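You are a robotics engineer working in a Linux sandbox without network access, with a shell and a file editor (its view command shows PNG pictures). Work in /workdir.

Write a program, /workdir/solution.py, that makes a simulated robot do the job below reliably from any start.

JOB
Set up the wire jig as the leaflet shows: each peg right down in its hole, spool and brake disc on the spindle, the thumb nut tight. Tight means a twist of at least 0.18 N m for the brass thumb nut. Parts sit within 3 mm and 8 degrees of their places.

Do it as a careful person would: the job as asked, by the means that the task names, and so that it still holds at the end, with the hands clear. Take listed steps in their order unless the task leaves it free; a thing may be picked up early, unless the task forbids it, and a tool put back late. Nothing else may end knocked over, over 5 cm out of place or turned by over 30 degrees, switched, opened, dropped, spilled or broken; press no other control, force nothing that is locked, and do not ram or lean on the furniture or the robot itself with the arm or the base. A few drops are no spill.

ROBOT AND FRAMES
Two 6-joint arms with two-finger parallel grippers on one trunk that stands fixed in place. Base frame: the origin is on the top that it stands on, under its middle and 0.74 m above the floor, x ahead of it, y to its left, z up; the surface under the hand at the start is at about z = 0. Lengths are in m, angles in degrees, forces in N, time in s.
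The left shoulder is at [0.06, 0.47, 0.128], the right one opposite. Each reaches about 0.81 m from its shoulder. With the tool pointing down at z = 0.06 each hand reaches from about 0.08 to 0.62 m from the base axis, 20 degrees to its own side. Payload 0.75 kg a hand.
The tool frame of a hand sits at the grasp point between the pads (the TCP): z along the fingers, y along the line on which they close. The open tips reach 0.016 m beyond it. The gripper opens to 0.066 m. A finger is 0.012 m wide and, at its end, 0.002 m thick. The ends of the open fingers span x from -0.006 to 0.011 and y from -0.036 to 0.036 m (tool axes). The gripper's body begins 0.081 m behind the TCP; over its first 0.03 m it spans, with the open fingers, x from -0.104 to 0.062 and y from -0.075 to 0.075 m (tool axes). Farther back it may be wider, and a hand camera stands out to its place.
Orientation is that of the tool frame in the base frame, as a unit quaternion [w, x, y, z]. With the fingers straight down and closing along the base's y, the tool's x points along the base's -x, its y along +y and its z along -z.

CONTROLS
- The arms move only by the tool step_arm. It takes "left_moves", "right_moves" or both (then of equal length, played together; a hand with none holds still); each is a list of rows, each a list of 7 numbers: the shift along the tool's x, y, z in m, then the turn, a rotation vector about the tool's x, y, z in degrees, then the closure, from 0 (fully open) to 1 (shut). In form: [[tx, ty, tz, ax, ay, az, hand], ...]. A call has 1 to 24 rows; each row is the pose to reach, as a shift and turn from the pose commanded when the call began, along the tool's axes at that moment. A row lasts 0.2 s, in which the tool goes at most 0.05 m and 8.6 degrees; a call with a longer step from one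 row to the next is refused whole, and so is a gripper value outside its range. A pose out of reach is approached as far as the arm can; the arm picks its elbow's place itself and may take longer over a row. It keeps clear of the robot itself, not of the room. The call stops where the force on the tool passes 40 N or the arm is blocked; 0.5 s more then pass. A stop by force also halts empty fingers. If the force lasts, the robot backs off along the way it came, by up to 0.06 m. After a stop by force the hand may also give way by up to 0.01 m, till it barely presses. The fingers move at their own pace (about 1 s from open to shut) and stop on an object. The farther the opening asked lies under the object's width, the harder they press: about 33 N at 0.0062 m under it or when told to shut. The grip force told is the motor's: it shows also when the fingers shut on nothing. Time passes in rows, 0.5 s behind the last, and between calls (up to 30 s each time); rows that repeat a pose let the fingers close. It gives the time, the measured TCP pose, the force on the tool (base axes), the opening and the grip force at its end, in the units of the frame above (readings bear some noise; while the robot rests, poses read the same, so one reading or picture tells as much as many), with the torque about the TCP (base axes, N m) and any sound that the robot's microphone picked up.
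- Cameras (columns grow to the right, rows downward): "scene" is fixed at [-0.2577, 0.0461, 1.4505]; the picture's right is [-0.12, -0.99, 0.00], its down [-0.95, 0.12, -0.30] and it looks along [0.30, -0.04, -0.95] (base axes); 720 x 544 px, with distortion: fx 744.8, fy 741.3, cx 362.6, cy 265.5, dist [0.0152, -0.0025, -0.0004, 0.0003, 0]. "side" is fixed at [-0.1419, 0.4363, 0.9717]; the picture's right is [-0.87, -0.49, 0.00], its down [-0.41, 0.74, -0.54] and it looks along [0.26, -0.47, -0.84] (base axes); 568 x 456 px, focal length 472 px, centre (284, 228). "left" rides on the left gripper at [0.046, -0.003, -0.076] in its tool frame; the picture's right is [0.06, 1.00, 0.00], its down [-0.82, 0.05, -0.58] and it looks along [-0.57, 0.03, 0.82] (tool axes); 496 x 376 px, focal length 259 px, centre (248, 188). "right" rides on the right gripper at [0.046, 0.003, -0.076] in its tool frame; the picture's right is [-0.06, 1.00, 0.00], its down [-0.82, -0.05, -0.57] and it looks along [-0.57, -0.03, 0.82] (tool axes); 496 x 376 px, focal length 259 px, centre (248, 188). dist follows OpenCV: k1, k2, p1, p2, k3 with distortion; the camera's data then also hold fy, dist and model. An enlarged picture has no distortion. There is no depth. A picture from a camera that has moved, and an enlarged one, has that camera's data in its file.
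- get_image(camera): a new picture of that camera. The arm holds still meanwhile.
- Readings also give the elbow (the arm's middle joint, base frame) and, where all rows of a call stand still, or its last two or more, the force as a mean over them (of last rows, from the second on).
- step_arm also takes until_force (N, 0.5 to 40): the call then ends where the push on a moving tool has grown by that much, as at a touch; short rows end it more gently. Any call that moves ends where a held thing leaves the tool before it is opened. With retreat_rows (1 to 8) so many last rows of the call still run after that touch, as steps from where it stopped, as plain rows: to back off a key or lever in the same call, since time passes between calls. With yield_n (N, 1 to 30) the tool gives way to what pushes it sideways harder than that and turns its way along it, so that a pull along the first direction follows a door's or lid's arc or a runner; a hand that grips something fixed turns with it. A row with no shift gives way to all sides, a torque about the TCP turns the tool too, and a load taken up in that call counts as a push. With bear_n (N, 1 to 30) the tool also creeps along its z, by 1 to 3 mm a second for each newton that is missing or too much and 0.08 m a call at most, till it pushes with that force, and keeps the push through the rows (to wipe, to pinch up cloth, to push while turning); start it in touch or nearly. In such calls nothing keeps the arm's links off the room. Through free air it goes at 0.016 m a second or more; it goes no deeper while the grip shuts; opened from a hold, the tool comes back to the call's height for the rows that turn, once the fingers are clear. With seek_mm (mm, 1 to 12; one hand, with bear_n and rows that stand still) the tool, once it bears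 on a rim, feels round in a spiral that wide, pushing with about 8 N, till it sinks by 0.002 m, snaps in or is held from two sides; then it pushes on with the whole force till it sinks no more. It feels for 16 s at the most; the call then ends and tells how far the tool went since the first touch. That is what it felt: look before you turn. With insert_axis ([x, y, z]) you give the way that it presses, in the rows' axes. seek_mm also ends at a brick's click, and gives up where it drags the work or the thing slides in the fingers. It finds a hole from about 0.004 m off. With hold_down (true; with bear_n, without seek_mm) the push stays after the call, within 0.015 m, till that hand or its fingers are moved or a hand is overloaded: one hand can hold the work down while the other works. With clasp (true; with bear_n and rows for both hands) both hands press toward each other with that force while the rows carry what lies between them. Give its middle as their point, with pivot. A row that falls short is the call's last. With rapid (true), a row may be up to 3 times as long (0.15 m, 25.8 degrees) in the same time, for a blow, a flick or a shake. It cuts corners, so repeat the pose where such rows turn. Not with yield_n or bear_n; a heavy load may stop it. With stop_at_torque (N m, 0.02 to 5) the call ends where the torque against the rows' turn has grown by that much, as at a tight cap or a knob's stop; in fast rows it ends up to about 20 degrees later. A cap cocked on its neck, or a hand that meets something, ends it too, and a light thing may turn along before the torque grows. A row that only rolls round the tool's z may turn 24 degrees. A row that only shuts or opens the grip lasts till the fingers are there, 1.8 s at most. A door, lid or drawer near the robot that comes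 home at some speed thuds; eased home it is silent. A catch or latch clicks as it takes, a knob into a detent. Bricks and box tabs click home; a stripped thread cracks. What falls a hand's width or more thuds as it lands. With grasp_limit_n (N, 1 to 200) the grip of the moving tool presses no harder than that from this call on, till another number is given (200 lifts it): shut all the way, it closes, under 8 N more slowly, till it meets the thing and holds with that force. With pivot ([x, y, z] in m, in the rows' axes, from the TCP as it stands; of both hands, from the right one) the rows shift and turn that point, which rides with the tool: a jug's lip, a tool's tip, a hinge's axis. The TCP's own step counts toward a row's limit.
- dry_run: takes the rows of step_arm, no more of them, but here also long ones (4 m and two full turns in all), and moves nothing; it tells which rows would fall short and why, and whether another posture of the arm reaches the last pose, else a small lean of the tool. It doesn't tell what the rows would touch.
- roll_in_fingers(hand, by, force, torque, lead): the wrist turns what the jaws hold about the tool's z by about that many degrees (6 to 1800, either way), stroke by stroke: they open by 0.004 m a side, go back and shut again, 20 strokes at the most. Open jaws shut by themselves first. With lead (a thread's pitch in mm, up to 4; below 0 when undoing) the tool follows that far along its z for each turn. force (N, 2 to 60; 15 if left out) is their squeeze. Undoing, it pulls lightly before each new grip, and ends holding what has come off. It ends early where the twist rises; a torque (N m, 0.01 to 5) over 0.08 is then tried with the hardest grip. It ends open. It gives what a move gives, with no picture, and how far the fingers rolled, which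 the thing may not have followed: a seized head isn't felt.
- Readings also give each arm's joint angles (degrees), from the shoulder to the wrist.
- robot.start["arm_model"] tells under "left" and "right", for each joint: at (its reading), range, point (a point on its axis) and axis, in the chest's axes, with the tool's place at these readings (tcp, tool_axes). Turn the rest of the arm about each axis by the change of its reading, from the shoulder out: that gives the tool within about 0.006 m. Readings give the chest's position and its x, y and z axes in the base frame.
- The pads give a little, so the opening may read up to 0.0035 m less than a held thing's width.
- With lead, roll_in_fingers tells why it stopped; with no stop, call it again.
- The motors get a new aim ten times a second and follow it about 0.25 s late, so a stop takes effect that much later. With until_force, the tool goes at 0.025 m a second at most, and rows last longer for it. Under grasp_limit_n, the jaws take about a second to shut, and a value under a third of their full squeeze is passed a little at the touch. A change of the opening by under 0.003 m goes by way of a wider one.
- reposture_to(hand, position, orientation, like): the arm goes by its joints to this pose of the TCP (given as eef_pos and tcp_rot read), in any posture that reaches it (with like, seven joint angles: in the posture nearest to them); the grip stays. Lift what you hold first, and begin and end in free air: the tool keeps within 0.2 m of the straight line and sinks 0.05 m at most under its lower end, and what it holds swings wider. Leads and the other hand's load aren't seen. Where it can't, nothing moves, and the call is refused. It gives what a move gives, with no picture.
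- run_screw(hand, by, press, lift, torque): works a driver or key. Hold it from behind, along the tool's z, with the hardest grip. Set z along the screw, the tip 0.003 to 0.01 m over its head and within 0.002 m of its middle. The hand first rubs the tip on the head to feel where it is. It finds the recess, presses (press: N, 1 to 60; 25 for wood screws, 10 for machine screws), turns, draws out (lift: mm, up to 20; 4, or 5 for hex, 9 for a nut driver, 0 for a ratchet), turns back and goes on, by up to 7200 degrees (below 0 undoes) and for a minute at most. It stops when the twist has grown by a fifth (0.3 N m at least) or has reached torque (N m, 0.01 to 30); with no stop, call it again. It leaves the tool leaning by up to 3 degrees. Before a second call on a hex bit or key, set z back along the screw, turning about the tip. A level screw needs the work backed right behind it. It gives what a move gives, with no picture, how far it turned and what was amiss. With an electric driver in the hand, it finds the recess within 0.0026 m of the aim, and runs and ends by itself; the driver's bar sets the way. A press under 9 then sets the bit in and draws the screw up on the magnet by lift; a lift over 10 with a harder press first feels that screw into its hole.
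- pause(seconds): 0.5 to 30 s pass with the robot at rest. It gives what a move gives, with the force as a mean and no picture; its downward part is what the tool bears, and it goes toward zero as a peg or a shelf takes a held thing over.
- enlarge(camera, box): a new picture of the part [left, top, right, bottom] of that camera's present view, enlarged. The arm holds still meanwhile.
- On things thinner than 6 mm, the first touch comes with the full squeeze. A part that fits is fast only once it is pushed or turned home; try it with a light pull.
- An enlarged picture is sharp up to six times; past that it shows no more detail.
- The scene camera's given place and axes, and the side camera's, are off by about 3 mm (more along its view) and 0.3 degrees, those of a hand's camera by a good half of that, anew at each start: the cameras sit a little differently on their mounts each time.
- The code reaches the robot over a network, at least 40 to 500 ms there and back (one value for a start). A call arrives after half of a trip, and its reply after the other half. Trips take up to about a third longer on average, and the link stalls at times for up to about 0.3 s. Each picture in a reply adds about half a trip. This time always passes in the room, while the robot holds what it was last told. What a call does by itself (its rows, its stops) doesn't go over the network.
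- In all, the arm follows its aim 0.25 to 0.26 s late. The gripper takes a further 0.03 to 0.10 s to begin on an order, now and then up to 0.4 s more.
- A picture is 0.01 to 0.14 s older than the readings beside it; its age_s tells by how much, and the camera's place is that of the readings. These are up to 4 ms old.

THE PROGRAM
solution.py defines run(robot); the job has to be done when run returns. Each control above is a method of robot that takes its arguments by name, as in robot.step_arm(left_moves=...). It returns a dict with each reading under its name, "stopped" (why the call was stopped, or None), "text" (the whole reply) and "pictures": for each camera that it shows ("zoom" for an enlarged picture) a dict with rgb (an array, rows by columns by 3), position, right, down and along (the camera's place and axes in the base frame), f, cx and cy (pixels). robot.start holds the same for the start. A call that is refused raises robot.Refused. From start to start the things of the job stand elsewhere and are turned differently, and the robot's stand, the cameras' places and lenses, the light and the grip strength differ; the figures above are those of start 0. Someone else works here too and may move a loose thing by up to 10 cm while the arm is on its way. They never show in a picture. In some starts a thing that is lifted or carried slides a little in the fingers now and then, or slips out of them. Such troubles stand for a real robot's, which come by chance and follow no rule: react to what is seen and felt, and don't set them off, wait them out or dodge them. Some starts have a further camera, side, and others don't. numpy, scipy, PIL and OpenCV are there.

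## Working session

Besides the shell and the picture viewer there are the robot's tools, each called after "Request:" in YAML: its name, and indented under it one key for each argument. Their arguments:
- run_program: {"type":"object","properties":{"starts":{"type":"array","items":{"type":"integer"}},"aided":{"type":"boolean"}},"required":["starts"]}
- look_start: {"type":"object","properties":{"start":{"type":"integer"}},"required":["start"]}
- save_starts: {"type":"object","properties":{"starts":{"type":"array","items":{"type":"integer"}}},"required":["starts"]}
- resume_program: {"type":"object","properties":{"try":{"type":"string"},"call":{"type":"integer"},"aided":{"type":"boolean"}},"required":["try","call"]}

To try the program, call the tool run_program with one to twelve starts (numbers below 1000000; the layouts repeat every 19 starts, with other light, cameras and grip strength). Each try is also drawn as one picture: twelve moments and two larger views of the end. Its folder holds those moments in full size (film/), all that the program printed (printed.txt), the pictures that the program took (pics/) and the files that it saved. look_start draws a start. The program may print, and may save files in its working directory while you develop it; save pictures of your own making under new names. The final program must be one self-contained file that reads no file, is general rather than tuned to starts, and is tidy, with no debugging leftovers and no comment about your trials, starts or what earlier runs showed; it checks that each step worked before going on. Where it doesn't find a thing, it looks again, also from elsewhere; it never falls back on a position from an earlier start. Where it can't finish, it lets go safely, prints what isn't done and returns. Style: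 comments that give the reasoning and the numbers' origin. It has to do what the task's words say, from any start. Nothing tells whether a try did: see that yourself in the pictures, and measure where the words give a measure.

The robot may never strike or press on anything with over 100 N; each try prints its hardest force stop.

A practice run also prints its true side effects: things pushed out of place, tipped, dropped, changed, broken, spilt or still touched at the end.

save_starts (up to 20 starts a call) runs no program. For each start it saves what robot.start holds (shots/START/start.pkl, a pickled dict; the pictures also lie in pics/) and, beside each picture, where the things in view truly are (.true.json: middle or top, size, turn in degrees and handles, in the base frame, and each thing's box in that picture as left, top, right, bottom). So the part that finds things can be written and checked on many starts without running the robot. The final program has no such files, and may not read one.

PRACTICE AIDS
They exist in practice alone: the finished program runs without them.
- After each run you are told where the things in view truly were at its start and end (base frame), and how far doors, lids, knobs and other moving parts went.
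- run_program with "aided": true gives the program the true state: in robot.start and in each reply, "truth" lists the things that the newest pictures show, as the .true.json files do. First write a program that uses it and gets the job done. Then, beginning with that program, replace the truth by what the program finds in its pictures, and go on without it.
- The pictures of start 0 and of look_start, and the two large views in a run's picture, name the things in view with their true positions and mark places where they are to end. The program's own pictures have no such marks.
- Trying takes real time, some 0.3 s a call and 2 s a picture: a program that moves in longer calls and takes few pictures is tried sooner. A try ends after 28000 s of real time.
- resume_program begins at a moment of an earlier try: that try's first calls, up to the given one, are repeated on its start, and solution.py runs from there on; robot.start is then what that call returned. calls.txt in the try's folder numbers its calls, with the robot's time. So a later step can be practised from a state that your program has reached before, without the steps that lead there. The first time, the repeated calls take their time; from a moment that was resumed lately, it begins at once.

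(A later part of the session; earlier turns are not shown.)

```bash
cd /workdir/dev; cat src/40_hand.py
```

```text
# The gripper's body in the tool's frame, in mm: the fingers' rail, the box opposite the
# camera, and the camera. Together they make up the extent that the robot's data give.
BODY = np.vstack([box_points([-30, -75, -111], [30, 75, -81], 16),
                  box_points([-112, -25, -143], [-64, 25, -95], 16),
                  box_points([36, -12, -100], [62, 12, -72], 14)]) * MM
LEANS = [sign * lean * DEG for lean in (0, 8, 16, 24, 32, 40, 45, 50, 90, 130, 140) for sign in (1, -1)][1:]
DETOURS = [(0, 0), (0.03, 0), (0.03, 0.04), (0.07, 0.03), (0.07, 0.1), (0.14, 0.08), (0.1, 0.2), (0.14, -0.08)]


# `taken` and `put` are the part's poses at both ends, turned about its axis to suit the hand.
Plan = namedtuple("Plan", "cost hand hold taken put")


def hand_points(width):
    """Points on the gripper. A finger's end is 8 x 2 mm; it grows by about 0.3 mm a mm."""
    finger = np.vstack([box_points([-1.5 - 0.27 * s, 0, 16 - s], [6.5 + 0.27 * s, 2 + 0.3 * s, 16 - s], 8)
                        for s in (0, 5, 11, 18, 27, 38, 50, 64, 80)]) * MM + [0, width / 2, 0]
    return np.vstack([finger, finger * [1, -1, 1], BODY])


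def hold_of(kind, lean):
    """A part's pose in the tool's frame when the fingers lean that much from its axis. The nut
    is held on the axis of the wrist, which is to turn it."""
    R, pad = fingers_down(0, lean), PAD * [kind is not NUT, 1, 1]
    return inverse(pose(R, kind.grip * UP - R @ pad))


def opening_for(kind, spare):
    return min(FULL_OPENING, 2 * (kind.radius + spare))


class Hand(Arm):
    """An arm that knows the bench: it finds its way round things, and picks and fits parts."""

    def __init__(self, robot, side, bench):
        super().__init__(robot, side)
        self.bench, self.held = bench, None     # the held Part's pose is in the tool's frame
        self.doubted = np.zeros(3)

    # ---- finding ways

    def bearing(self, point):
        d = point - self.chain.shoulder
        return math.atan2(d[1], d[0])

    def room(self, q, width, load=True, but=()):
        """The least clearance of hand, load and forearm, beyond an allowance for errors that
        grows from 1 mm at the fingertips to 7 mm at the body."""
        T, joints, _ = self.chain.frames(q + self.joint_errors(q))
        points = hand_points(width)
        if self.held is not None and load:
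            points = np.vstack([points, self.held.kind.corners(self.held.T, 0)])
        links = np.vstack([np.linspace(joints[2], joints[4], 7), np.linspace(joints[4], joints[5], 3)])
        need = np.r_[0.6 * MM + 0.06 * np.linalg.norm(points - PAD, axis=1), [0.045] * len(links)]
        points = np.vstack([apply(T, points), links]) + self.errors[12:15]
        return (np.minimum(self.bench.gaps(points, but), points[:, 2]) - need).min()

    def travel(self, goal):
        """Swing to a pose in free air, by the first detour (up, and in towards the shoulder)
        that leaves 15 mm of room, or as much as its ends have."""
        ends, width = (self.q, self.joints_for(goal)), max(self.width, (1 - self.closure) * FULL_OPENING)
        if ends[1] is None:
            raise Trouble("the arm doesn't reach there")
        enough = min(0.015, *(self.room(q, width) - 2 * MM for q in ends))
        best, most = None, min(0, enough - 3 * MM)
        for rise, inward in DETOURS:
            stops = [self.joints_for(shifted(T, rise * UP - inward * heading(self.bearing(T[:3, 3]))), q)
                     for T, q in zip((self.T, goal), ends)]
            if stops[0] is None or stops[1] is None:
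                continue
            stops, path = [ends[0], *stops, ends[1]] if rise else ends, []
            for a, b in zip(stops, stops[1:]):
                A, B = self.chain.forward(a), self.chain.forward(b)
                n = math.ceil(max(np.linalg.norm(A[:3, 3] - B[:3, 3]) / 0.03, np.abs(b - a).max() / (6 * DEG)) + 0.5)
                path += list(np.linspace(a, b, n + 1)[1:])
            room = min(self.room(q, width) for q in path)
            if room > most:
                best, most = path, room
            if room > enough:
                break
        if best is None:
            raise Trouble("there is no free way")
        self.follow(best)

    def park(self):
        """Draw back to beside the table's middle, out of the scene camera's way."""
        goal = pose(fingers_down(0), at_height(self.chain.shoulder + [0.18, 0, 0], 0.24))
        if np.abs(self.T - goal).max() > 0.03:
            self.travel(goal)

    def face(self, point, distance, turn=0.0, lean=0.0, room=0.015):
        """Bring the camera to look at a point, turned and leaning about as asked; False if it can't."""
        for less, more in [(1, 0), (1, 12), (0.5, 0), (0.5, 15), (1, -15), (0, 15), (0, 30), (0, -25)]:
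            for aside in (0, 40, -40, 90, -90):
                R = fingers_down(self.bearing(point) + less * turn + aside * DEG, lean + more * DEG)
                goal = pose(R, point - R @ (distance * self.camera[:3, 2] + self.camera[:3, 3]))
                q = self.joints_for(goal)
                if q is not None and self.room(q, FULL_OPENING) > room:
                    self.travel(goal)
                    return True
        return False

    def best_turn(self, place, hold, width, bound, but=()):
        """(cost, pose) for the best turn, about its own axis, of a part at the pose `place` that
        the hand has in `hold`; the pose is None if none costs under `bound`. Upright fingers, a
        straight wrist, room round the hand and an arm that isn't stretched out are cheap."""
        options, best = [], None
        for k in range(24):
            T = place @ spin(k * 15 * DEG)
            tool = T @ inverse(hold)
            tilt = angle_between(tool[:3, 2], -UP)
            if tilt < 52 * DEG and abs(tool[2, 1]) < 0.1:
                twist = wrap(math.atan2(tool[1, 1], tool[0, 1]) - math.pi / 2 - self.bearing(tool[:3, 3]))
                options.append((tilt / (40 * DEG) + abs(twist) / math.pi, T, tool))
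        for cost, T, tool in sorted(options, key=lambda option: option[0]):
            q = self.joints_for(tool) if cost < bound else None
            if q is None or self.joints_for(shifted(tool, HOVER * UP)) is None:
                continue
            room = self.room(q, width, load=False, but=but)
            stretch = np.linalg.norm(tool[:3, 3] - WRIST_TO_TCP * tool[:3, 2] - self.chain.shoulder)
            cost += 0.5 * max(0, 1 - room / (2 * MM)) + max(0, stretch - 0.565) / 0.04 + max(0, 1 - q[4] / (35 * DEG))
            if room > 0 and cost < bound:
                bound, best = cost, T
        return bound, best

    def plan(self, part, target):
        """The cheapest Plan to take a part to a target pose in one grip, or None."""
        kind, best, bound = part.kind, None, 9.0
        # Fingers that take a lying part askew need 2 mm more to clear the ground.
        start, end = (shifted(T, 2 * MM * tipped(T) * UP) for T in (part.T, target))
        for lean in [0] if kind is NUT and target[2, 3] > PLATE_Z else LEANS:
            hold = hold_of(kind, lean)
            first, taken = self.best_turn(start, hold, opening_for(kind, 8 * MM), bound, [part])
            if taken is not None:
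                first += 0.4 * (stands(end) and lean > 35 * DEG)    # the camera would hardly see the hole
                second, put = self.best_turn(end, hold, opening_for(kind, 5 * MM), bound - first, [part])
                if put is not None:
                    bound = first + second
                    best = Plan(bound, self, hold, taken, pose(put[:3, :3], target[:3, 3]))
        dbg('plan', self.side, kind.name, bound, None if best is None else math.atan2(-best.hold[0, 2], -best.hold[2, 2]) / DEG)  # DBG
        return best

    # ---- seeing

    def sight(self, doubt=3 * MM):
        """Look, and learn the arm's errors from the plate's holes. Gives the view, or None."""
        view = self.look()
        found = camera_from_holes(view, self.bench.holes, doubt)
        if found is None:
            dbg('sight none')  # DBG
            return None
        before = view.T  # DBG
        self.learn(*found[:2])
        view.T = self.T @ self.camera
        tip = inverse(self.camera) @ [0, 0, .03, 1]; dbg('sight', found[2], ((found[0] - before) @ tip)[:3] * 1e3, ((found[0] - view.T) @ tip)[:3] * 1e3)  # DBG
        return view

    def calibrate(self):
        """See the plate from five sides; the first look may be 25 mm off."""
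        middle, doubt, seen = self.bench.jig[:3, 3], 0.025, 0
        for distance, turn, lean in [(0.26, 0, -15), (0.2, 50, 0), (0.2, -50, 15), (0.22, 0, 20), (0.18, 0, -20),
                                     (0.24, 25, 0), (0.24, -25, 0)]:
            if seen < 5 and self.face(middle, distance, turn * DEG, lean * DEG, room=0.01 + doubt):
                if self.sight(doubt) is not None:
                    doubt, seen = 6 * MM, seen + 1
        if seen < 3:
            raise Trouble(f"the {self.side} hand's camera doesn't find the plate")

    def close_up(self, kind, T, margin, masked=True):
        """The edges in a picture enlarged round a part, blurred by 0.25 mm against the grain."""
        view = self.look(self.frame(self.blank).box_round(kind.corners(T, margin)))
        view.hidden *= masked
        LOG[-1].update(part=kind.name, guess=T.copy(), masked=masked)  # DBG
        return Edges(view, np.clip(0.25 * MM * view.f[0] / np.linalg.norm(T[:3, 3] - view.eye), 1.2, 2.2))

    def find_hold(self):
        """See how the part sits in the fingers; it can slide along them and turn between them."""
        kind = self.held.kind
        edges = self.close_up(kind, self.T @ self.held.T, 6 * MM, masked=False)
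        score, T = edges.fit(kind, self.T @ self.held.T, [8 * MM, MM, 6 * MM, 0, 20 * DEG, 0], self.T[:3, :3])
        new = inverse(self.T) @ T; dbg('hold', score, (apply(new, kind.tip) - apply(self.held.T, kind.tip)) * 1e3, math.atan2(-new[0, 2], -new[2, 2]) / DEG, self.width * 1e3)  # DBG
        if score > WORTH_A_LOOK:
            self.held.T = inverse(self.T) @ T

    def height_over(self, step):
        """How far above its seat the part shows, or None if it isn't there."""
        edges = self.close_up(step.kind, step.T, 0.012)
        down = edges.fit(step.kind.head, step.T, [0.8 * MM, 0.8 * MM, MM, 0, 0, 0])
        up = edges.fit(step.kind.head, shifted(step.T, 6 * MM * UP), [0.8 * MM, 0.8 * MM, 5 * MM, 0, 0, 0])
        dbg('seated', step.kind.name, down[0], (down[1] - step.T)[:3, 3] * 1e3, up[0], (up[1] - step.T)[:3, 3] * 1e3, coloured_like(edges.view, step.kind, down[1]), self.reply['time'])  # DBG
        score, T = up if up[0] > down[0] + 0.05 else down
        return T[2, 3] - step.T[2, 3] if score > WORTH_A_LOOK and coloured_like(edges.view, step.kind, T) else None

    # ---- handling

    def holds(self, kind):
        """The pads give, so the opening reads up to 3.5 mm under the part's width."""
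        return self.closure > 0.9 and -4.5 * MM < self.width - 2 * kind.radius < MM

    def check_grip(self):
        if not self.holds(self.held.kind):
            raise Trouble(f"the {self.held.kind.name} has slipped")

    def grasp(self, part, hold, taken):
        """Shut the fingers on a part, as planned for it at the pose `taken`."""
        kind, goal = part.kind, taken @ inverse(hold)
        self.closure = 1 - opening_for(kind, 8 * MM) / FULL_OPENING
        self.travel(shifted(goal, HOVER * UP))
        seen = refit(self.close_up(kind, part.T, 0.012), kind, part.T, 4 * MM)
        dbg('refit', seen.score, (seen.middle - part.middle) * 1e3)  # DBG
        if seen.score > WORTH_A_LOOK:
            goal = shifted(goal, seen.middle - part.middle)
        elif apart(part.middle, self.doubted) > 3 * MM:     # a second time there, the light is to blame
            self.doubted = part.middle
            raise Trouble(f"the {kind.name} is no longer where it was")
        above = shifted(goal, 0.022 * UP)
        self.slide(above)
        self.settle(above, PAD, 1.5 * MM)
        self.slide(goal, step=6 * MM)
        self.settle(goal, PAD, MM)
        dbg('at grasp', self.miss(goal, PAD) * 1e3)  # DBG
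        if np.linalg.norm(self.miss(goal, PAD)) > 4 * MM:
            raise Trouble(f"the fingers don't get round the {kind.name}")
        self.relax()
        self.grip(0, grasp_limit_n=200)
        if not self.holds(kind):
            raise Trouble(f"the fingers didn't shut on the {kind.name}")
        self.held = Part(kind, hold.copy())
        self.held.T[[0, 2], 3] += (self.T[:3, :3].T @ self.miss(goal, PAD))[[0, 2]]

    def rise(self, height=HOVER):
        """Straight up, at first slowly, for a pin to leave its hole or the fingers a part."""
        here = self.T
        self.slide(shifted(here, 0.016 * UP), step=4 * MM, free=False)
        self.slide(shifted(here, height * UP))

    def release(self):
        self.relax()
        self.grip(self.width + 0.012)
        self.held = None
        self.rise()

    def tool_for(self, T, rise=0.0):
        """The tool's pose that puts the held part at the pose T, or that much above it."""
        return shifted(T, rise * UP) @ inverse(self.held.T)

    def offset(self, T):
        """How far the held part's lower end is from where the pose T has it."""
        return -self.miss(self.tool_for(T), apply(self.held.T, self.held.kind.tip))

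    def set_down(self, T):
        """Put the held part on the table at the pose T."""
        self.travel(self.tool_for(T, 0.03))
        self.find_hold()
        self.slide(self.tool_for(T, -MM), step=4 * MM, free=False)

    def thread(self, seat, depth):
        """Bring the held part to the mouth of its hole, or the spindle's end, `depth` above its
        seat, and down. A move lands about 0.6 mm off by chance and the chamfers catch 0.8 mm,
        so the part is dabbed down till it sinks; each miss makes the hole less likely there."""
        spots, bias = box_points([-5, -5, 0], [5, 5, 0], 0.25) * MM, np.zeros(3)
        r = np.linalg.norm(spots, axis=1)
        belief = np.exp(-0.5 * (r / (0.6 * MM)) ** 2) + 0.03 * np.exp(-0.5 * (r / (2 * MM)) ** 2)
        self.travel(self.tool_for(seat, depth + 0.025))
        for dab in range(MOST_DABS):
            if dab % 5 == 0:
                seat = self.line_up(seat, depth)
            aim = spots[cv2.GaussianBlur(belief.reshape(41, 41), (0, 0), 2.5).argmax()]
            self.slide(shifted(self.tool_for(seat, depth + 6 * MM), aim - bias), step=5 * MM)
            for press in (6, 9, 12):    # the joints' friction can hold the hand some mm above its aim
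                self.slide(shifted(self.tool_for(seat, depth - press * MM), aim - bias), step=3 * MM, free=False)
                sunk = depth - self.offset(seat)[2]
                dbg('dab', dab, aim[:2] * 1e3, (self.offset(seat) - depth * UP) * 1e3, self.reply[self.side + '_contact_force'])  # DBG
                if sunk > 3.5 * MM or self.reply[self.side + "_contact_force"][2] > (7 if sunk < 1.5 * MM else 12):
                    break
            landed = at_height(self.offset(seat), 0)
            if sunk > 3.5 * MM and self.push_home(shifted(seat, landed)):
                return seat
            bias += 0.25 * (landed - aim)
            belief *= 1 - 0.8 / (1 + np.exp((np.linalg.norm(spots - landed, axis=1) - 0.7 * MM) / (0.2 * MM)))
        raise Trouble(f"the {self.held.kind.name} doesn't go in")

    def line_up(self, seat, depth):
        """Just over the mouth, look at the plate and at the part in the fingers. Gives the seat,
        turned anew if the part has so shifted that the hand would touch something."""
        self.slide(self.tool_for(seat, depth + 0.014))
        self.check_grip()
        self.sight()
        self.find_hold()
        kind, width = self.held.kind, opening_for(self.held.kind, 5 * MM)
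        q = self.joints_for(self.tool_for(seat))
        if q is None or self.room(q, width, load=False) < -1.5 * MM:
            _, seat = self.best_turn(seat, self.held.T, width, 9.0)
            if seat is None:
                raise Trouble(f"the {kind.name} has shifted too far in the fingers")
            self.travel(self.tool_for(seat, depth + 0.025))
        return seat

    def push_home(self, seat):
        """Lower a part that has entered till it rests; True if it is then seen to be down."""
        for press in (3, 6, 9):
            self.slide(self.tool_for(seat, -press * MM), step=4 * MM, free=False)
            dbg('push', self.offset(seat) * 1e3, self.reply[self.side + '_contact_force'])  # DBG
            if self.offset(seat)[2] < 1.5 * MM:
                break
        self.find_hold()
        return self.offset(seat)[2] < 3 * MM

    def wrist_range(self, step):
        """How far the wrist can turn that way with open fingers."""
        q = self.q.copy()
        while abs(q[5] + step) < 160 * DEG and self.room(np.r_[q[:5], q[5] + step], WIDE, load=False) > 0:
            q[5] += step
        return q[5]

    def regrip(self, place, angle, force):
        """Let the nut go, turn the wrist to that reading and take the nut anew. Fingers that
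        slip round it walk off to one side, so they are centred each time."""
        def centred():
            return pose(fingers_down(math.atan2(self.T[1, 1], self.T[0, 1]) - math.pi / 2),
                        place + (NUT.grip + PAD[2]) * UP)

        self.relax()
        self.grip(WIDE)
        self.settle(centred(), PAD, 3 * MM)
        self.roll(angle)
        goal = centred()
        self.settle(goal, PAD, 0.8 * MM, tries=5)
        self.relax()
        self.grip(0, grasp_limit_n=force)
        dbg('stroke', force, place[2] * 1e3, self.miss(goal, PAD) * 1e3, self.width * 1e3, angle / DEG)  # DBG
        if not self.holds(NUT):
            raise Trouble("the fingers didn't shut on the thumb nut")

    def screw_down(self, seat):
        """Run the nut, which is held on the spindle, down in strokes of the wrist, and tighten it."""
        low, high = self.wrist_range(-5 * DEG), self.wrist_range(5 * DEG)
        run = THREAD_PITCH * max(high - low, 1) / (2 * math.pi)
        left = np.clip(self.offset(seat)[2], 0, THREAD_RUN)
        self.held = None
        self.grip(0, grasp_limit_n=RUNNING_GRIP)
        for _ in range(math.ceil(2.5 * THREAD_RUN / run)):
            if self.resisted(high, SNUG):
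                break
            self.regrip(seat[:3, 3] + left * UP, low, RUNNING_GRIP)
            self.slide(shifted(self.T, -1.5 * MM * UP), free=False)     # a thread takes only if pressed
            left = max(0, left - run)
        dbg('snug', self.q[5] / DEG, self.width * 1e3, self.miss(upright(seat[:3, 3]), 0 * UP) * 1e3)  # DBG
        for k, twist in enumerate(TWISTS):
            self.regrip(seat[:3, 3], (low + high) / 2 + (k - 5) * 11 * DEG, 200)
            start = self.q[5]  # DBG
            if self.resisted(self.q[5] + 18 * DEG, twist):
                dbg('tight', k, twist, (self.q[5] - start) / DEG, self.width * 1e3, self.reply[self.side + '_ft_torque'][2])  # DBG
                return
            dbg('not tight', k, twist, self.width * 1e3, self.reply[self.side + '_ft_torque'][2])  # DBG
        raise Trouble("the thumb nut doesn't come tight")
```

```bash
cd /workdir/dev; cat src/50_job.py src/60_run.py dbg.py run.py x_drop.py build.sh
```

```text
class Job:
    def __init__(self, robot):
        self.robot = robot
        self.bench = Bench([Chain(robot.start, side).shoulder for side in ("left", "right")])
        self.hands = [Hand(robot, side, self.bench) for side in ("left", "right")]
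        self.fixed = {name: View(robot.start["pictures"][name]) for name in ("scene", "side")
                      if name in robot.start["pictures"] and name not in IGNORE}
        self.steps, self.misses = [], 0     # the steps are Parts at their seats, in the leaflet's order

    def enlarge(self, camera, box):
        picture = self.robot.enlarge(camera=camera, box=box)["pictures"]["zoom"]
        LOG.append(dict(kind='scene', pic=picture, tag=TAG[0], camera=camera))  # DBG
        return View(picture)

    def overview(self, camera="scene"):
        """The table from above at 0.7 mm a pixel, joined from a fixed camera's ninths."""
        for hand in self.hands:
            hand.park()
        whole, views = self.fixed[camera], []
        table = whole.project(box_points([*AREA[0], 0], [*AREA[1], 0], 0.04))
        for corner in box_points([0, 0, 0], [0.64, 0.64, 0], 0.33)[:, :2]:
            low, high = corner * whole.size, (corner + 0.36) * whole.size
            if ((table > low) & (table < high)).all(1).sum() > 8:
                views.append(self.enlarge(camera, [float(v) for v in (*low, *high)]))
        return self.bench.veil(from_above(views, *AREA, 0.7 * MM), [link for hand in self.hands for link in hand.links()])

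    def from_hand(self, hand, point):
        """The table round a point from above, joined from the quarters of a hand's camera."""
        hand.closure = 0.0
        if not hand.face(point, 0.3, lean=-25 * DEG):
            return None
        size = hand.frame(hand.blank).size
        views = [hand.look([float(v) for v in (*(corner * size), *((corner + 0.54) * size))])
                 for corner in box_points([0, 0, 0], [0.46, 0.46, 0], 1)[:, :2]]
        return self.bench.veil(from_above(views, point[:2] - 0.2, point[:2] + 0.2, 0.7 * MM), [])

    def use(self, hand, calibrated=True):
        for other in self.hands:
            if other is not hand:
                other.park()
        if calibrated and len(hand.sightings) < 3:
            TAG[0] = 'calibrate'  # DBG
            hand.calibrate()
            dbg('errors', hand.side, hand.errors[:6] / DEG, hand.errors[12:15] * 1e3)  # DBG
        return hand

    def nearest_hand(self, point):
        return min(self.hands, key=lambda hand: apart(hand.chain.shoulder, point))

    # ---- what is to be done

    def seek_jig(self):
        """The trunk's head may hide the jig from the scene camera; then the others look."""
        for camera in list(self.fixed)[1:]:
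            if (jig := find_jig(self.overview(camera))) is not None:
                return jig
        for point in sorted(SEARCH_POINTS, key=lambda point: abs(point[1])):
            for hand in self.hands:
                plan = self.from_hand(self.use(hand, calibrated=False), point)
                if plan is not None and (jig := find_jig(plan)) is not None:
                    return jig
        raise Trouble("the jig isn't to be found")

    def anchor(self, plan):
        """A slanting view, or one from an arm whose errors are unknown, places the jig only to
        1 or 2 cm. Seen from it, the arms' feet then seem displaced; it is moved till they aren't.
        The scene camera has errors of its own, so it is also moved by what a part seems off there."""
        def move_jig(move):
            bench.jig = move @ bench.jig
            for hand in self.hands:
                hand.reckon(move)
            dbg('anchor', bench.jig[:3, 3] * 1e3, math.atan2(bench.jig[1, 0], bench.jig[0, 0]) / DEG)  # DBG

        bench, feet = self.bench, np.array([self.use(hand).chain.shoulder for hand in self.hands])
        for _ in range(3):
            move_jig(level_fit(feet + [at_height(hand.errors[12:14], 0) for hand in self.hands], feet))
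        bench.take_in(plan, [BLACK, RED, DISC])
        for part in bench.loose[:4]:
            if part in bench.loose and (seen := self.inspect(part, 0.024)):
                move_jig(upright(at_height(part.middle - seen.middle, 0)))
                break
        bench.loose = []

    def panel_views(self, leaflets):
        """Enlarged views of the leaflet's last picture, each with the leaflet's pose in it."""
        def box(view, leaflet):
            panel = apply(leaflet, PANEL.points)
            return view.box_round(np.vstack([panel + 0.015, panel - 0.015]))

        for camera, leaflet in leaflets.items():
            yield self.enlarge(camera, box(self.fixed[camera], leaflet)), leaflet
        for hand in self.hands[::-1]:
            middle = apply(self.bench.leaflet, [0, 0.12, 0])
            if self.use(hand).face(middle, 0.36, -0.6 * hand.bearing(middle), 15 * DEG):
                view = hand.look()
                if (leaflet := find_leaflet(view)) is not None:
                    self.bench.leaflet = leaflet
                    yield hand.look(box(view, leaflet)), leaflet

    def prepare(self):
        """Find the leaflet and the jig, read the pattern, list the steps and the loose parts."""
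        bench = self.bench
        TAG[0] = 'prepare'  # DBG
        leaflets = {camera: T for camera, view in self.fixed.items() if (T := find_leaflet(view)) is not None}
        if 'leaflet' in IGNORE: leaflets = {}  # DBG
        bench.leaflet = next(iter(leaflets.values()), None)
        plan = self.overview()
        jig = find_jig(plan)
        bench.jig = self.seek_jig() if jig is None else jig
        if bench.leaflet is None:       # till it is found, it is taken to stand right behind the jig
            bench.leaflet = pose(LEAFLET_AXES, at_height(bench.jig[:3, 3] + [0.11, 0, 0], LEAFLET_Z))
        if jig is None:
            self.anchor(plan)
        pattern = next(filter(None, (read_pattern(*sight) for sight in self.panel_views(leaflets))), None)
        if pattern is None:
            raise Trouble("the leaflet can't be read")
        dbg('pattern', {k: v.name[0] for k, v in pattern.items()}, bench.jig[:3, 3] * 1e3)  # DBG
        self.steps = [Part(kind, upright(bench.holes[hole])) for kind in PEGS for hole in pattern if pattern[hole] is kind]
        height = COLLAR_Z
        for kind in (SPOOL, DISC, NUT):
            self.steps.append(Part(kind, upright(at_height(bench.spindle[:3, 3], height))))
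            height += kind.height
        for _ in self.searches(plan):       # a part that isn't listed couldn't be kept clear of
            if not bench.lacking(self.wanted(), LIKELY):
                break

    def wanted(self):
        return [step.kind for step in self.steps if step not in self.bench.fitted]

    # ---- finding the parts

    def searches(self, plan):
        """List the loose parts anew from an overview, then add what the hands' cameras show,
        first where most was hidden. Yields after each view."""
        def shown(point):
            return plan.shows(plan.project(point + box_points([-0.1, -0.1, 0], [0.1, 0.1, 0], 0.02))).mean()

        bench = self.bench
        TAG[0] = 'search'  # DBG
        bench.loose = [part for part in bench.loose if not plan.shows(plan.project(part.kind.corners(part.T, 0))).all()]
        bench.take_in(plan, self.wanted())
        yield
        for point in sorted(SEARCH_POINTS, key=shown):
            close = self.from_hand(self.use(self.nearest_hand(point)), point)
            if close is not None:
                bench.take_in(close, self.wanted())
                yield

    def inspect(self, part, reach=0.014):
        """Look at a listed part from close by, and correct or drop its entry."""
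        hand, seen = self.use(self.nearest_hand(part.middle)), None
        TAG[0] = 'locate'  # DBG
        hand.closure = 0.0
        if hand.face(part.middle, 0.17, (0, 60, -60)[self.misses % 3] * DEG):
            seen = self.bench.identify(hand.close_up(part.kind, part.T, reach + 0.01), part, reach)
        self.misses = 0 if seen else self.misses + 1        # the next look is from another side
        self.bench.correct(part, seen)
        return seen

    def locate(self, kind):
        """A loose part of the kind. One that has fallen on the jig comes first: it is in the way."""
        def best_listed(tries):
            for _ in range(tries):
                parts = [part for part in self.bench.loose if part.kind is kind]
                if parts and (seen := self.inspect(max(parts, key=urgency))):
                    return seen
            return None

        def urgency(part):
            return part.score + 0.3 * (self.bench.level(part.middle) == PLATE_Z)

        if seen := best_listed(1):
            return seen
        for _ in self.searches(self.overview()):
            if seen := best_listed(4):
                return seen
        raise Trouble(f"no {kind.name} is to be found")

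    # ---- fitting them

    def best_plan(self, part, targets):
        plans = [hand.plan(part, target) for target in targets for hand in self.hands]
        return min(filter(None, plans), key=lambda plan: plan.cost, default=None)

    def route(self, part, seat):
        """A Plan to take a part to its seat. Failing a handy one (a fallen part has to be taken
        askew), it is first stood in a free hole or on the table, or else laid down anew."""
        kind, bench = part.kind, self.bench
        direct = self.best_plan(part, [seat])
        if direct and (direct.cost < 3.6 or stands(part.T)):
            return direct
        clearing = next(place for place in bench.clearings(part.middle) if apart(place, part.middle) > 0.02)
        standing = [upright(clearing)]
        if kind in PEGS:
            gaps = bench.gaps(bench.holes + 0.012 * UP, but=[part], slabs=False)
            standing = [upright(hole) for hole in bench.holes[gaps > 0.018][np.argsort(-gaps[gaps > 0.018])[:8]]
                        if apart(hole, part.middle) > 0.01]
        plan = min(filter(None, [direct, self.best_plan(part, standing)]), key=lambda plan: plan.cost, default=None)
        if plan:
            return plan
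        options = []
        for target in [lying(kind, k * math.pi / 4, clearing) for k in range(8)]:
            first = self.best_plan(part, [target])
            second = first and self.best_plan(Part(kind, target), [seat, *standing[:2]])
            options += [(first.cost + second.cost, first)] if second else []
        if not options:
            raise Trouble(f"the {kind.name} can't be reached as it lies")
        return min(options, key=lambda option: option[0])[1]

    def fit(self, step):
        """Take a part to its seat; where need be, by way of up to three other places."""
        kind, bench = step.kind, self.bench
        for _ in range(4):
            part = self.locate(kind)
            _, hand, hold, taken, put = self.route(part, step.T)
            self.use(hand)
            TAG[0] = 'pick'  # DBG
            hand.grasp(part, hold, taken)
            bench.loose.remove(part)
            hand.rise()
            hand.check_grip()
            TAG[0] = 'thread'  # DBG
            home = np.allclose(put[:3, 3], step.T[:3, 3])
            if kind in PEGS and stands(put):
                hand.thread(put, -kind.tip[2])
            elif home:
                start = shifted(put, THREAD_RUN * (kind is NUT) * UP)
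                hand.thread(start, COLLAR_Z + SPINDLE.height - start[2, 3])
                if kind is NUT:
                    hand.screw_down(put)
            else:
                hand.set_down(put)
            hand.release()
            if home:
                return hand
            bench.loose.append(Part(kind, put))
        raise Trouble(f"no good grip on the {kind.name} was found")

    def drive_home(self, step, height):
        """Take a part that is in its place but not down, or not tight, and finish it."""
        part = Part(step.kind, shifted(step.T, height * UP))
        plan = self.best_plan(part, [part.T])
        if plan is None:
            raise Trouble(f"the {step.kind.name} can't be reached")
        hand, seat = self.use(plan.hand), shifted(plan.taken, -height * UP)
        hand.grasp(part, plan.hold, plan.taken)
        if step.kind is NUT:
            hand.screw_down(seat)
        else:
            hand.push_home(seat)
        hand.release()
        return hand

    def height_over(self, step, hand=None):
        """How far above its seat the part is, or None if it isn't there. The hand that has just
        let it go looks first; a bad sign is checked from two other sides."""
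        TAG[0] = 'verify'  # DBG
        turns = (0, 55) if hand is None else (None, 0, 55)
        hand, heights = self.use(hand or self.hands[step.kind not in PEGS]), []
        for turn in turns:
            hand.closure = 0.0
            if turn is None or hand.face(step.middle, 0.17, turn * DEG, 10 * DEG):
                hand.sight()
                height = hand.height_over(step)
                if height is not None and height < DOWN:
                    return height
                heights += [] if height is None else [height]
        return min(heights, default=None)

    def put_aside(self, hand):
        """Set what the hand holds down on a clear place, turned as it is."""
        hand.rise(0.065)
        kind, T = hand.held.kind, hand.T @ hand.held.T
        place = self.bench.clearings(T[:3, 3])[0]
        T = shifted(T, place - at_height(T[:3, 3], kind.corners(T, 0)[:, 2].min()))
        hand.set_down(T)
        self.bench.loose.append(Part(kind, T))

    def let_go(self):
        """After trouble: put down what a hand still holds, and get the hands up."""
        for hand in self.hands:
            if hand.held is not None and hand.holds(hand.held.kind):
                with reported():
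                    self.put_aside(hand)
            hand.held = None
            if hand.closure > 0.9 or hand.T[2, 3] < 0.09:
                with reported():
                    hand.release()

    def do(self, step, fresh=True):
        """Up to four attempts at a step, each from what is then seen at its seat."""
        for attempt in range(4):
            with reported():
                dbg('==', step.kind.name, attempt, max(h.reply['time'] for h in self.hands))  # DBG
                hand, height = None, None if fresh and not attempt else self.height_over(step)
                if height is None:
                    hand = self.fit(step)
                elif height >= DOWN or step.kind is NUT:
                    hand = self.drive_home(step, height)
                if hand is not None:
                    height = self.height_over(step, hand)
                if height is not None and height < DOWN:
                    self.bench.fitted.append(step)
                    return True
            self.let_go()
        return False

    def work(self):
        """The steps in their order. Nothing goes on the spindle over a missing part. What later
        work may have disturbed is looked at once more."""
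        fitted = self.bench.fitted
        for step in self.steps:
            if not self.do(step) and step.kind not in PEGS:
                break
        for step in [step for step in fitted if step.kind in PEGS]:
            height = self.height_over(step, self.hands[0])
            if height is None or height >= DOWN:
                fitted.remove(step)
                self.do(step, fresh=False)
def run(robot):
    job = Job(robot)
    with reported():
        job.prepare()
        job.work()
    job.let_go()
    for hand in job.hands:
        with reported():
            hand.park()
    if not job.steps:
        print("Not done: no part was fitted.")
    elif job.wanted():
        print("Not done:", ", ".join(kind.name for kind in job.wanted()))
    else:
        print("All parts are seen in their places, and the thumb nut is tight.")
# ---- development logging
import pickle as _pickle, time as _time
LOG = []
def keep_view(arm, view, picture):
    LOG.append(dict(kind='pic', side=arm.side, pic=picture, T=view.T.copy(), tool=arm.T, q=arm.q.copy(), width=arm.width, hidden=view.hidden, cam=arm.camera, tag=TAG[0], time=arm.reply['time']))
def keep_move(arm, before, aims, options):
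    LOG.append(dict(kind='move', side=arm.side, before=before, aim0=arm.aim.copy(), aims=np.array(aims), q=arm.q.copy(), T=arm.T, options=options, tag=TAG[0], r={k: v for k, v in arm.reply.items() if k != 'pictures'}))
TAG = ['']
def dbg(*a):
    print(*[np.array2string(x, precision=2, suppress_small=True, max_line_width=200) if isinstance(x, np.ndarray) else (f'{x:.2f}' if isinstance(x, float) else x) for x in a], flush=True, file=_OUT[0] if _OUT else None)
def save_log():
    _pickle.dump(LOG, open('log.pkl', 'wb'))
COL, SPOTS, NODES = [], [], []
_OUT = []
IGNORE = ()
_run = run
def run(robot):
  _OUT.append(open('dbg.txt','w'))
  try: _run(robot)
  finally: save_log()
_run = run
def run(robot):
  _OUT.append(open('dbg.txt','w'))
  dice=np.random.default_rng(int(abs(robot.start['left_eef_pos'][0])*1e4)+SEED)
  chosen=set(dice.choice(9,2,replace=False).tolist())|{int(dice.integers(9,12))}
  dbg('drops',sorted(chosen)); old=Hand.follow
  def follow(h,path,free=True):
    n=len(h.bench.fitted)
    if h.held is not None and n in chosen and TAG[0]=='thread' and len(path)>3:
        chosen.discard(n); k=int(dice.integers(1,len(path)-1)); old(h,path[:k],free)
        h.closure=max(0,1-(h.width+.008)/FULL_OPENING); old(h,path[k:k+3],free); h.grip(0)
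        dbg('DROP',h.held.kind.name,h.T[:3,3]*1e3); raise Trouble('dropped (test)')
    old(h,path,free)
  Hand.follow=follow
  try: _run(robot)
  finally: save_log()
SEED=0
#!/bin/bash
# usage: build.sh [extra file]  -> dev build with debug lines
cd /workdir/dev
( for f in src/*.py; do cat $f; echo; echo; done; cat dbg.py 2>/dev/null; [ -n "$1" ] && cat $1 ) > lib.py
cp lib.py ../solution.py
```

```bash
cd /workdir/dev; for f in dv.py idn.py raw.py idx.py cu.py ed.py st.sh mv.py; do echo "--- $f"; cat $f; done; grep -n -i "red peg\|TROUBLE\|DROP" ../runs/023_start208/dbg.txt | cut -c1-200 | head -40; cat ../runs/023_start208/printed.txt | tail -12
```

```text
--- dv.py
import sys,pickle; sys.path.insert(0,'/workdir/dev')
from lib import *
from mont import mont
np.set_printoptions(precision=2,suppress=True,linewidth=200)
def load(run): return pickle.load(open(f'/workdir/runs/{run}/log.pkl','rb'))
def view_of(e,mask=True):
    v=View(e['pic']); v.T=e['T']
    if mask and 'hidden' in e: v.hidden=e['hidden']
    return v
def draw(v,items,edges=None,text='',gain=None):
    im=v.rgb[...,::-1].astype(np.float32); im=(255*(im.clip(0,255)/255)**0.7).astype(np.uint8).copy()
    if edges is not None: im[edges.far.min(0)==0]=(255,128,0)
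    for s,T in items:
        p,t=s.outline(apply(inverse(T),v.eye))
        for u in v.project(apply(T,p)): cv2.circle(im,(int(round(u[0])),int(round(u[1]))),1,(0,255,0),-1)
    cv2.putText(im,text,(4,16),0,.5,(0,255,255),1)
    return im

def crop(v,p,r,k):
    u=v.project(p); x,y=int(u[0]-r),int(u[1]-r)
    rgb=cv2.resize(np.ascontiguousarray(v.rgb[max(y,0):y+2*r,max(x,0):x+2*r]),None,fx=k,fy=k,interpolation=cv2.INTER_NEAREST); x,y=max(x,0),max(y,0)
    w=View(dict(rgb=rgb,f=v.f[0]*k,cx=(v.c[0]+.5-x)*k,cy=(v.c[1]+.5-y)*k,right=v.T[:3,0],down=v.T[:3,1],along=v.T[:3,2],position=v.eye)); return w,(x,y)
def drawcrop(E,kind,T,r=35,k=5,text=''):
    w,(x,y)=crop(E.view,apply(T,kind.middle),r,k)
    class F: pass
    f=F(); f.far=cv2.resize(np.ascontiguousarray(E.far[:,y:y+2*r,x:x+2*r].min(0)),None,fx=k,fy=k,interpolation=cv2.INTER_NEAREST)[None].copy()
    f.far=f.far[:,:w.size[1],:w.size[0]]; f.far[:,::2]=1
    return draw(w,[(kind,T)],f,text)
--- idn.py
from dv import *
L=[e for e in load(sys.argv[1]) if e['kind'] in('pic','scene')]
K={k.name:k for k in (*PEGS,SPOOL,DISC,NUT)}
B=Bench([[.06,.47,.128],[.06,-.47,.128]]); ims=[]
for k in sys.argv[3:]:
    e=L[int(k)]; v=view_of(e); kind=K[e['part']]; T=e['guess']; B.level=lambda p:(0.021 if T[2,2]>.9 and sys.argv[1]!='016_start3' else 0)
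    E=Edges(v,np.clip(0.25*MM*v.f[0]/np.linalg.norm(T[:3,3]-v.eye),1.2,2.2)); p=B.identify(E,Part(kind,T),.014)
    ims.append(draw(v,[(kind.shown(p.T),p.T)] if p else [],E,f"{k} {p and p.score}"))
mont(ims,'/tmp/m.png',int(sys.argv[2]),372,282)
--- raw.py
from dv import *
ims=[]
for a in sys.argv[2:]:
    run,ks=a.split(':'); L=[e for e in load(run) if e['kind'] in('pic','scene')]
    for k in ks.split(','):
        im=cv2.resize(np.ascontiguousarray(np.asarray(L[int(k)]['pic']['rgb'])[...,::-1]),(372,282),interpolation=cv2.INTER_AREA); cv2.putText(im,f'{run[-3:]}:{k}',(4,16),0,.5,(0,255,255),1); ims.append(im)
mont(ims,'/tmp/m.png',int(sys.argv[1]))
--- idx.py
from dv import *
L=[e for e in load(sys.argv[1]) if e['kind'] in('pic','scene')]
tag,part=sys.argv[2],sys.argv[3] if len(sys.argv)>3 else ''
print(' '.join(f"{k}:{e['time']:.0f}({e['guess'][0,3]*1e3:.0f},{e['guess'][1,3]*1e3:.0f})" for k,e in enumerate(L) if e['tag']==tag and e.get('part','').startswith(part) and 'guess' in e))
--- cu.py
from dv import *
L=[e for e in load(sys.argv[1]) if e['kind'] in('pic','scene')]
K={k.name:k for k in (*PEGS,SPOOL,DISC,NUT)}
ims=[]
for k in sys.argv[3:]:
    e=L[int(k)]; v=view_of(e); kind=K[e['part']]; T=e['guess']
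    E=Edges(v,np.clip(0.25*MM*v.f[0]/np.linalg.norm(T[:3,3]-v.eye),1.2,2.2)); s,F=E.fit(kind,T,[.014,.014,0,0,0,0]); ok=coloured_like(v,kind,F)
    ims.append(draw(v,[(kind,F)],E,f"{k} {s:.2f} {ok} {np.array(COL)}"))
mont(ims,'/tmp/m.png',int(sys.argv[2]))
--- ed.py
def sub(f,a,b,n=1):
    f='/workdir/dev/src/'+f if not f.startswith('/') else f
    s=open(f).read(); assert s.count(a)==n or (n==0 and s.count(a)),(f,a,s.count(a))
    open(f,'w').write(s.replace(a,b))
def block(f,start,end,new):
    f='/workdir/dev/src/'+f
    s=open(f).read(); assert s.count(start)==1,(start,s.count(start)); i=s.index(start); j=s.index(end,i+1) if end else len(s)
    open(f,'w').write(s[:i]+new+s[j:])
--- st.sh
#!/bin/bash
# summary of a run's dbg
for d in /workdir/runs/$1; do echo "## $d"; python3 - $d <<'P'
import sys,re
L=open(sys.argv[1]+'/dbg.txt').read().split('\n'); cur=None; out=[]
for l in L:
    if l.startswith('=='): cur=dict(n=l[3:],dabs=set(),idn=0,loose=0,tr=[],sc=[]); out.append(cur)
    elif cur is None: continue
    elif l.startswith('dab'): cur['dabs'].add(l.split()[1])
    elif l.startswith('identify'): cur['idn']+=1
    elif l.startswith('loose'): cur['loose']+=1
    elif l.startswith('TROUBLE'): cur['tr'].append(l[8:80])
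print(' | '.join(f"{c['n']} d{len(c['dabs'])}"+(f" i{c['idn']}" if c['idn']!=1 else '')+(f" s{c['loose']}" if c['loose'] else '')+''.join(' !'+t for t in c['tr']) for c in out))
for l in L:
    if l.startswith(('tight','not tight')): print(l[:220])
P
done
--- mv.py
from dv import *
L=[e for e in load(sys.argv[1]) if e['kind']=='move']; t0,t1=float(sys.argv[2]),float(sys.argv[3])
for e in L:
    r=e['r']; s=e['side']
    if t0<=r['time']<=t1:
        print(f"{r['time']:.1f} {e['tag']} n{len(e['aims'])} {e['options'] or ''} tcp",e['T'][:3,3]*1e3,'q',np.round(e['q']/DEG,1),'aim-q',np.round((e['aims'][-1]-e['q'])/DEG,1),'w%.1f g%.0f'%(r[s+'_grip_width']*1e3,r[s+'_finger_force']),'F',r[s+'_contact_force'],'tz',r[s+'_ft_torque'][2],(r['stopped'] or '')[:60])
1:drops [3, 5, 10]
48:== red peg 0 117.70
49:identify red peg [0.7  0.42] [-1.58  1.16  0.  ]
50:plan left red peg 0.03 -0.00
51:plan right red peg 3.33 45.00
62:seated red peg 0.89 [ 0.06 -0.27 -0.24] 0.79 [-0.1   0.1   1.08] True 153.60
63:== red peg 0 153.60
64:identify red peg [0.71 0.39] [-1.58  2.05  0.  ]
65:plan left red peg 0.05 -0.00
66:plan right red peg 9.00 None
69:DROP red peg [317.1  201.18  98.43]
70:TROUBLE dropped (test)
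71:== red peg 1 175.80
73:seated red peg 0.00 [-0.48 -0.11 -0.19] 0.00 [0.13 0.1  5.01] False 178.60
75:seated red peg 0.01 [-0.05 -0.69  0.02] 0.01 [0.05 0.3  6.28] False 183.20
76:identify red peg [0.66 0.41] [-0.82  2.21  0.  ]
77:plan left red peg 0.06 -0.00
78:plan right red peg 2.92 40.00
88:seated red peg 0.69 [ 0.29 -0.11 -0.75] 0.64 [0.06 0.26 1.  ] True 214.50
89:== red peg 0 214.50
95:identify red peg [0.37 0.31 0.37 0.2  0.21 0.22 0.37 0.2  0.2  0.16 0.33] [ 1.64 -7.2  -0.  ]
106:identify red peg [0.34 0.35 0.34 0.33 0.3  0.27 0.27 0.27 0.29 0.28 0.16] [ 4.41  1.41 -0.  ]
128:TROUBLE no red peg is to be found
129:== red peg 1 321.30
131:seated red peg 0.00 [ 0.06  0.3  -0.37] 0.02 [ 0.4   0.15 10.65] False 337.80
133:seated red peg 0.01 [-0.56 -0.11 -0.84] 0.01 [0.19 0.05 7.27] False 342.20
139:identify red peg [0.34 0.28 0.34 0.   0.17 0.33 0.15 0.01 0.21 0.34 0.1 ] [ -5.25 -10.77   0.  ]
150:identify red peg [0.39 0.34 0.39 0.15 0.2  0.03 0.33 0.26 0.08 0.05 0.36] [ 5.87 -5.46  0.  ]
156:identify red peg [0.   0.13 0.11 0.   0.   0.12 0.   0.   0.   0.06] [3.48 1.85 0.  ]
167:TROUBLE no red peg is to be found
168:== red peg 2 435.80
170:seated red peg 0.00 [ 0.34  0.53 -0.46] 0.01 [-0.3  -0.36 10.49] False 451.60
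172:seated red peg 0.00 [ 0.56 -0.36  0.83] 0.03 [-0.04 -0.24  7.4 ] False 456.00
178:identify red peg [0.32 0.33 0.32 0.   0.17 0.35 0.17 0.03 0.2  0.35 0.1 ] [ -5.21 -11.14  -0.  ]
189:identify red peg [0.41 0.33 0.41 0.25 0.2  0.2  0.33 0.26 0.1  0.18 0.33] [ 5.96 -4.73  0.  ]
205:TROUBLE no red peg is to be found
206:== red peg 3 543.80
208:seated red peg 0.00 [ 0.39  0.23 -0.03] 0.01 [ 0.34  0.01 10.83] False 559.90
210:seated red peg 0.01 [ 0.11 -0.03  0.16] 0.02 [ 0.   -0.21  7.18] False 564.30
216:identify red peg [0.33 0.31 0.33 0.28 0.33 0.1  0.1  0.33 0.27 0.07 0.07] [ 3.25  0.48 -0.  ]
Trouble: dropped (test).
Trouble: no red peg is to be found.
Trouble: no red peg is to be found.
Trouble: no red peg is to be found.
Trouble: no red peg is to be found.
Trouble: dropped (test).
Trouble: dropped (test).
Trouble: the fingers didn't shut on the thumb nut.
Trouble: no thumb nut is to be found.
Trouble: no thumb nut is to be found.
Not done: red peg, thumb nut
```

```bash
cd /workdir/dev; sed -n 89,130p ../runs/023_start208/dbg.txt | cut -c1-330; python3 idx.py 023_start208 locate red; python3 idx.py 023_start215 locate white;  python3 idx.py 023_start214 locate red; ls ../runs/023_start208 ../runs/023_start208/film
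```

```text
== red peg 0 214.50
block 1.05 [265.35 240.64  21.  ]
block 0.51 [261.93  -8.56  21.  ]
block 0.51 [ 248.62 -112.97   21.  ]
block 0.40 [112.29 230.56  21.  ]
loose spo0.80(236,-262,1) whi0.71(232,179,1) whi0.71(265,241,1) whi0.70(204,275,1) whi0.66(313,255,1) thu0.66(399,-390,1) bra0.65(317,-305,1) red0.59(312,283,1) spa0.43(608,-469,1) spa0.42(578,-549,1)
identify red peg [0.37 0.31 0.37 0.2  0.21 0.22 0.37 0.2  0.2  0.16 0.33] [ 1.64 -7.2  -0.  ]
block 0.08 [116.13 201.29  21.  ]
block 0.24 [247.42 135.56  21.  ]
block 0.07 [ 93.41 280.99  21.  ]
block 0.06 [143.45 128.16  21.  ]
loose spo0.80(236,-262,1) whi0.71(232,179,1) whi0.71(265,241,1) whi0.70(204,275,1) whi0.66(313,255,1) thu0.66(399,-390,1) bra0.65(317,-305,1) spa0.43(608,-469,1) spa0.42(578,-549,1)
block 0.99 [265.57 243.08  21.  ]
block 0.07 [409.75 283.69  21.  ]
block 0.00 [224.38 387.16  21.  ]
block 0.14 [474.07 175.44  21.  ]
loose red0.81(308,280,1) spo0.80(236,-262,1) whi0.71(232,179,1) whi0.71(265,241,1) whi0.70(204,275,1) whi0.66(313,255,1) thu0.66(399,-390,1) bra0.65(317,-305,1) spa0.43(608,-469,1) spa0.42(578,-549,1)
identify red peg [0.34 0.35 0.34 0.33 0.3  0.27 0.27 0.27 0.29 0.28 0.16] [ 4.41  1.41 -0.  ]
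block 0.63 [252.94   3.28  21.  ]
block 0.18 [ 253.51 -105.07   21.  ]
block 0.23 [287.42 141.    21.  ]
block 0.06 [103.42 -57.27  21.  ]
loose spo0.80(236,-262,1) whi0.71(232,179,1) whi0.71(265,241,1) whi0.70(204,275,1) whi0.66(313,255,1) thu0.66(399,-390,1) bra0.65(317,-305,1) spa0.43(608,-469,1) spa0.42(578,-549,1)
sight 21 [ 1.37 -5.35 -3.43] [-0.02  0.01 -0.  ]
sight 15 [-1.96  1.81  1.28] [-0.08 -0.02  0.13]
sight 14 [ 2.07 -0.24 -1.05] [ 0.1  -0.07 -0.29]
sight 16 [0.91 0.37 1.51] [ 0.29 -0.16  0.21]
sight 16 [-0.05  0.22  0.15] [-0.09  0.1  -0.02]
errors right [ 0.26  0.41  0.14 -1.21  0.63  2.39] [-1.35 -3.81  0.44]
block 0.41 [ 246.47 -118.06   21.  ]
block 0.08 [  96.37 -118.78   21.  ]
block 0.50 [249.89 -35.2   21.  ]
block 0.00 [ 203.83 -184.47   21.  ]
loose spo0.80(236,-262,1) whi0.71(232,179,1) whi0.71(265,241,1) whi0.70(204,275,1) whi0.66(313,255,1) thu0.66(399,-390,1) bra0.65(317,-305,1) spa0.43(608,-469,1) spa0.42(578,-549,1)
block 0.16 [ 385.34 -265.61   21.  ]
block 0.00 [ 380.21 -181.18   21.  ]
block 0.10 [ 280.   -272.16   21.  ]
block 0.00 [ 438.65 -119.75   21.  ]
loose spo0.80(236,-262,1) bra0.72(316,-307,1) whi0.71(232,179,1) whi0.71(265,241,1) whi0.70(204,275,1) whi0.66(313,255,1) thu0.66(399,-390,1) spa0.43(608,-469,1) spa0.42(578,-549,1)
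TROUBLE no red peg is to be found
== red peg 1 321.30
sight 12 [ 0.14  0.13 -0.39] [ 0.12  0.11 -0.34]
29:123(218,227) 36:158(300,303) 42:188(280,193) 58:233(312,283) 67:261(308,280) 98:367(312,282) 107:394(308,280) 112:414(189,59) 134:480(312,283) 143:507(308,281) 169:586(312,282) 178:618(308,280)
70:321(263,303) 77:355(259,403) 83:390(360,357) 90:426(311,355) 106:476(269,163) 107:489(132,-66) 141:597(269,163) 175:709(269,163) 176:721(132,-66) 189:768(303,174) 211:834(269,163) 212:847(132,-66) 213:855(310,-67) 226:899(312,168)
29:156(194,186) 36:196(244,135) 42:236(295,235) 58:305(263,118) 63:326(267,110) 72:367(265,125) 99:478(263,118) 104:499(268,110) 113:540(265,125) 135:622(262,118) 140:643(267,111) 149:684(265,125) 171:766(263,117) 176:787(268,111) 185:826(265,125)
../runs/023_start208:
calls.txt
dbg.txt
film
film.png
log.pkl
pics
printed.txt
solution.py

../runs/023_start208/film:
00_0s.png
01_61s.png
02_98s.png
03_136s.png
04_188s.png
05_281s.png
06_418s.png
07_617s.png
08_858s.png
09_1003s.png
10_1181s.png
11_1339s.png
```

```bash
cd /workdir/dev; python3 raw.py 4 023_start208:58,67,107 023_start215:106 023_start214:58,63,72,104
```

```text
(no output)
```

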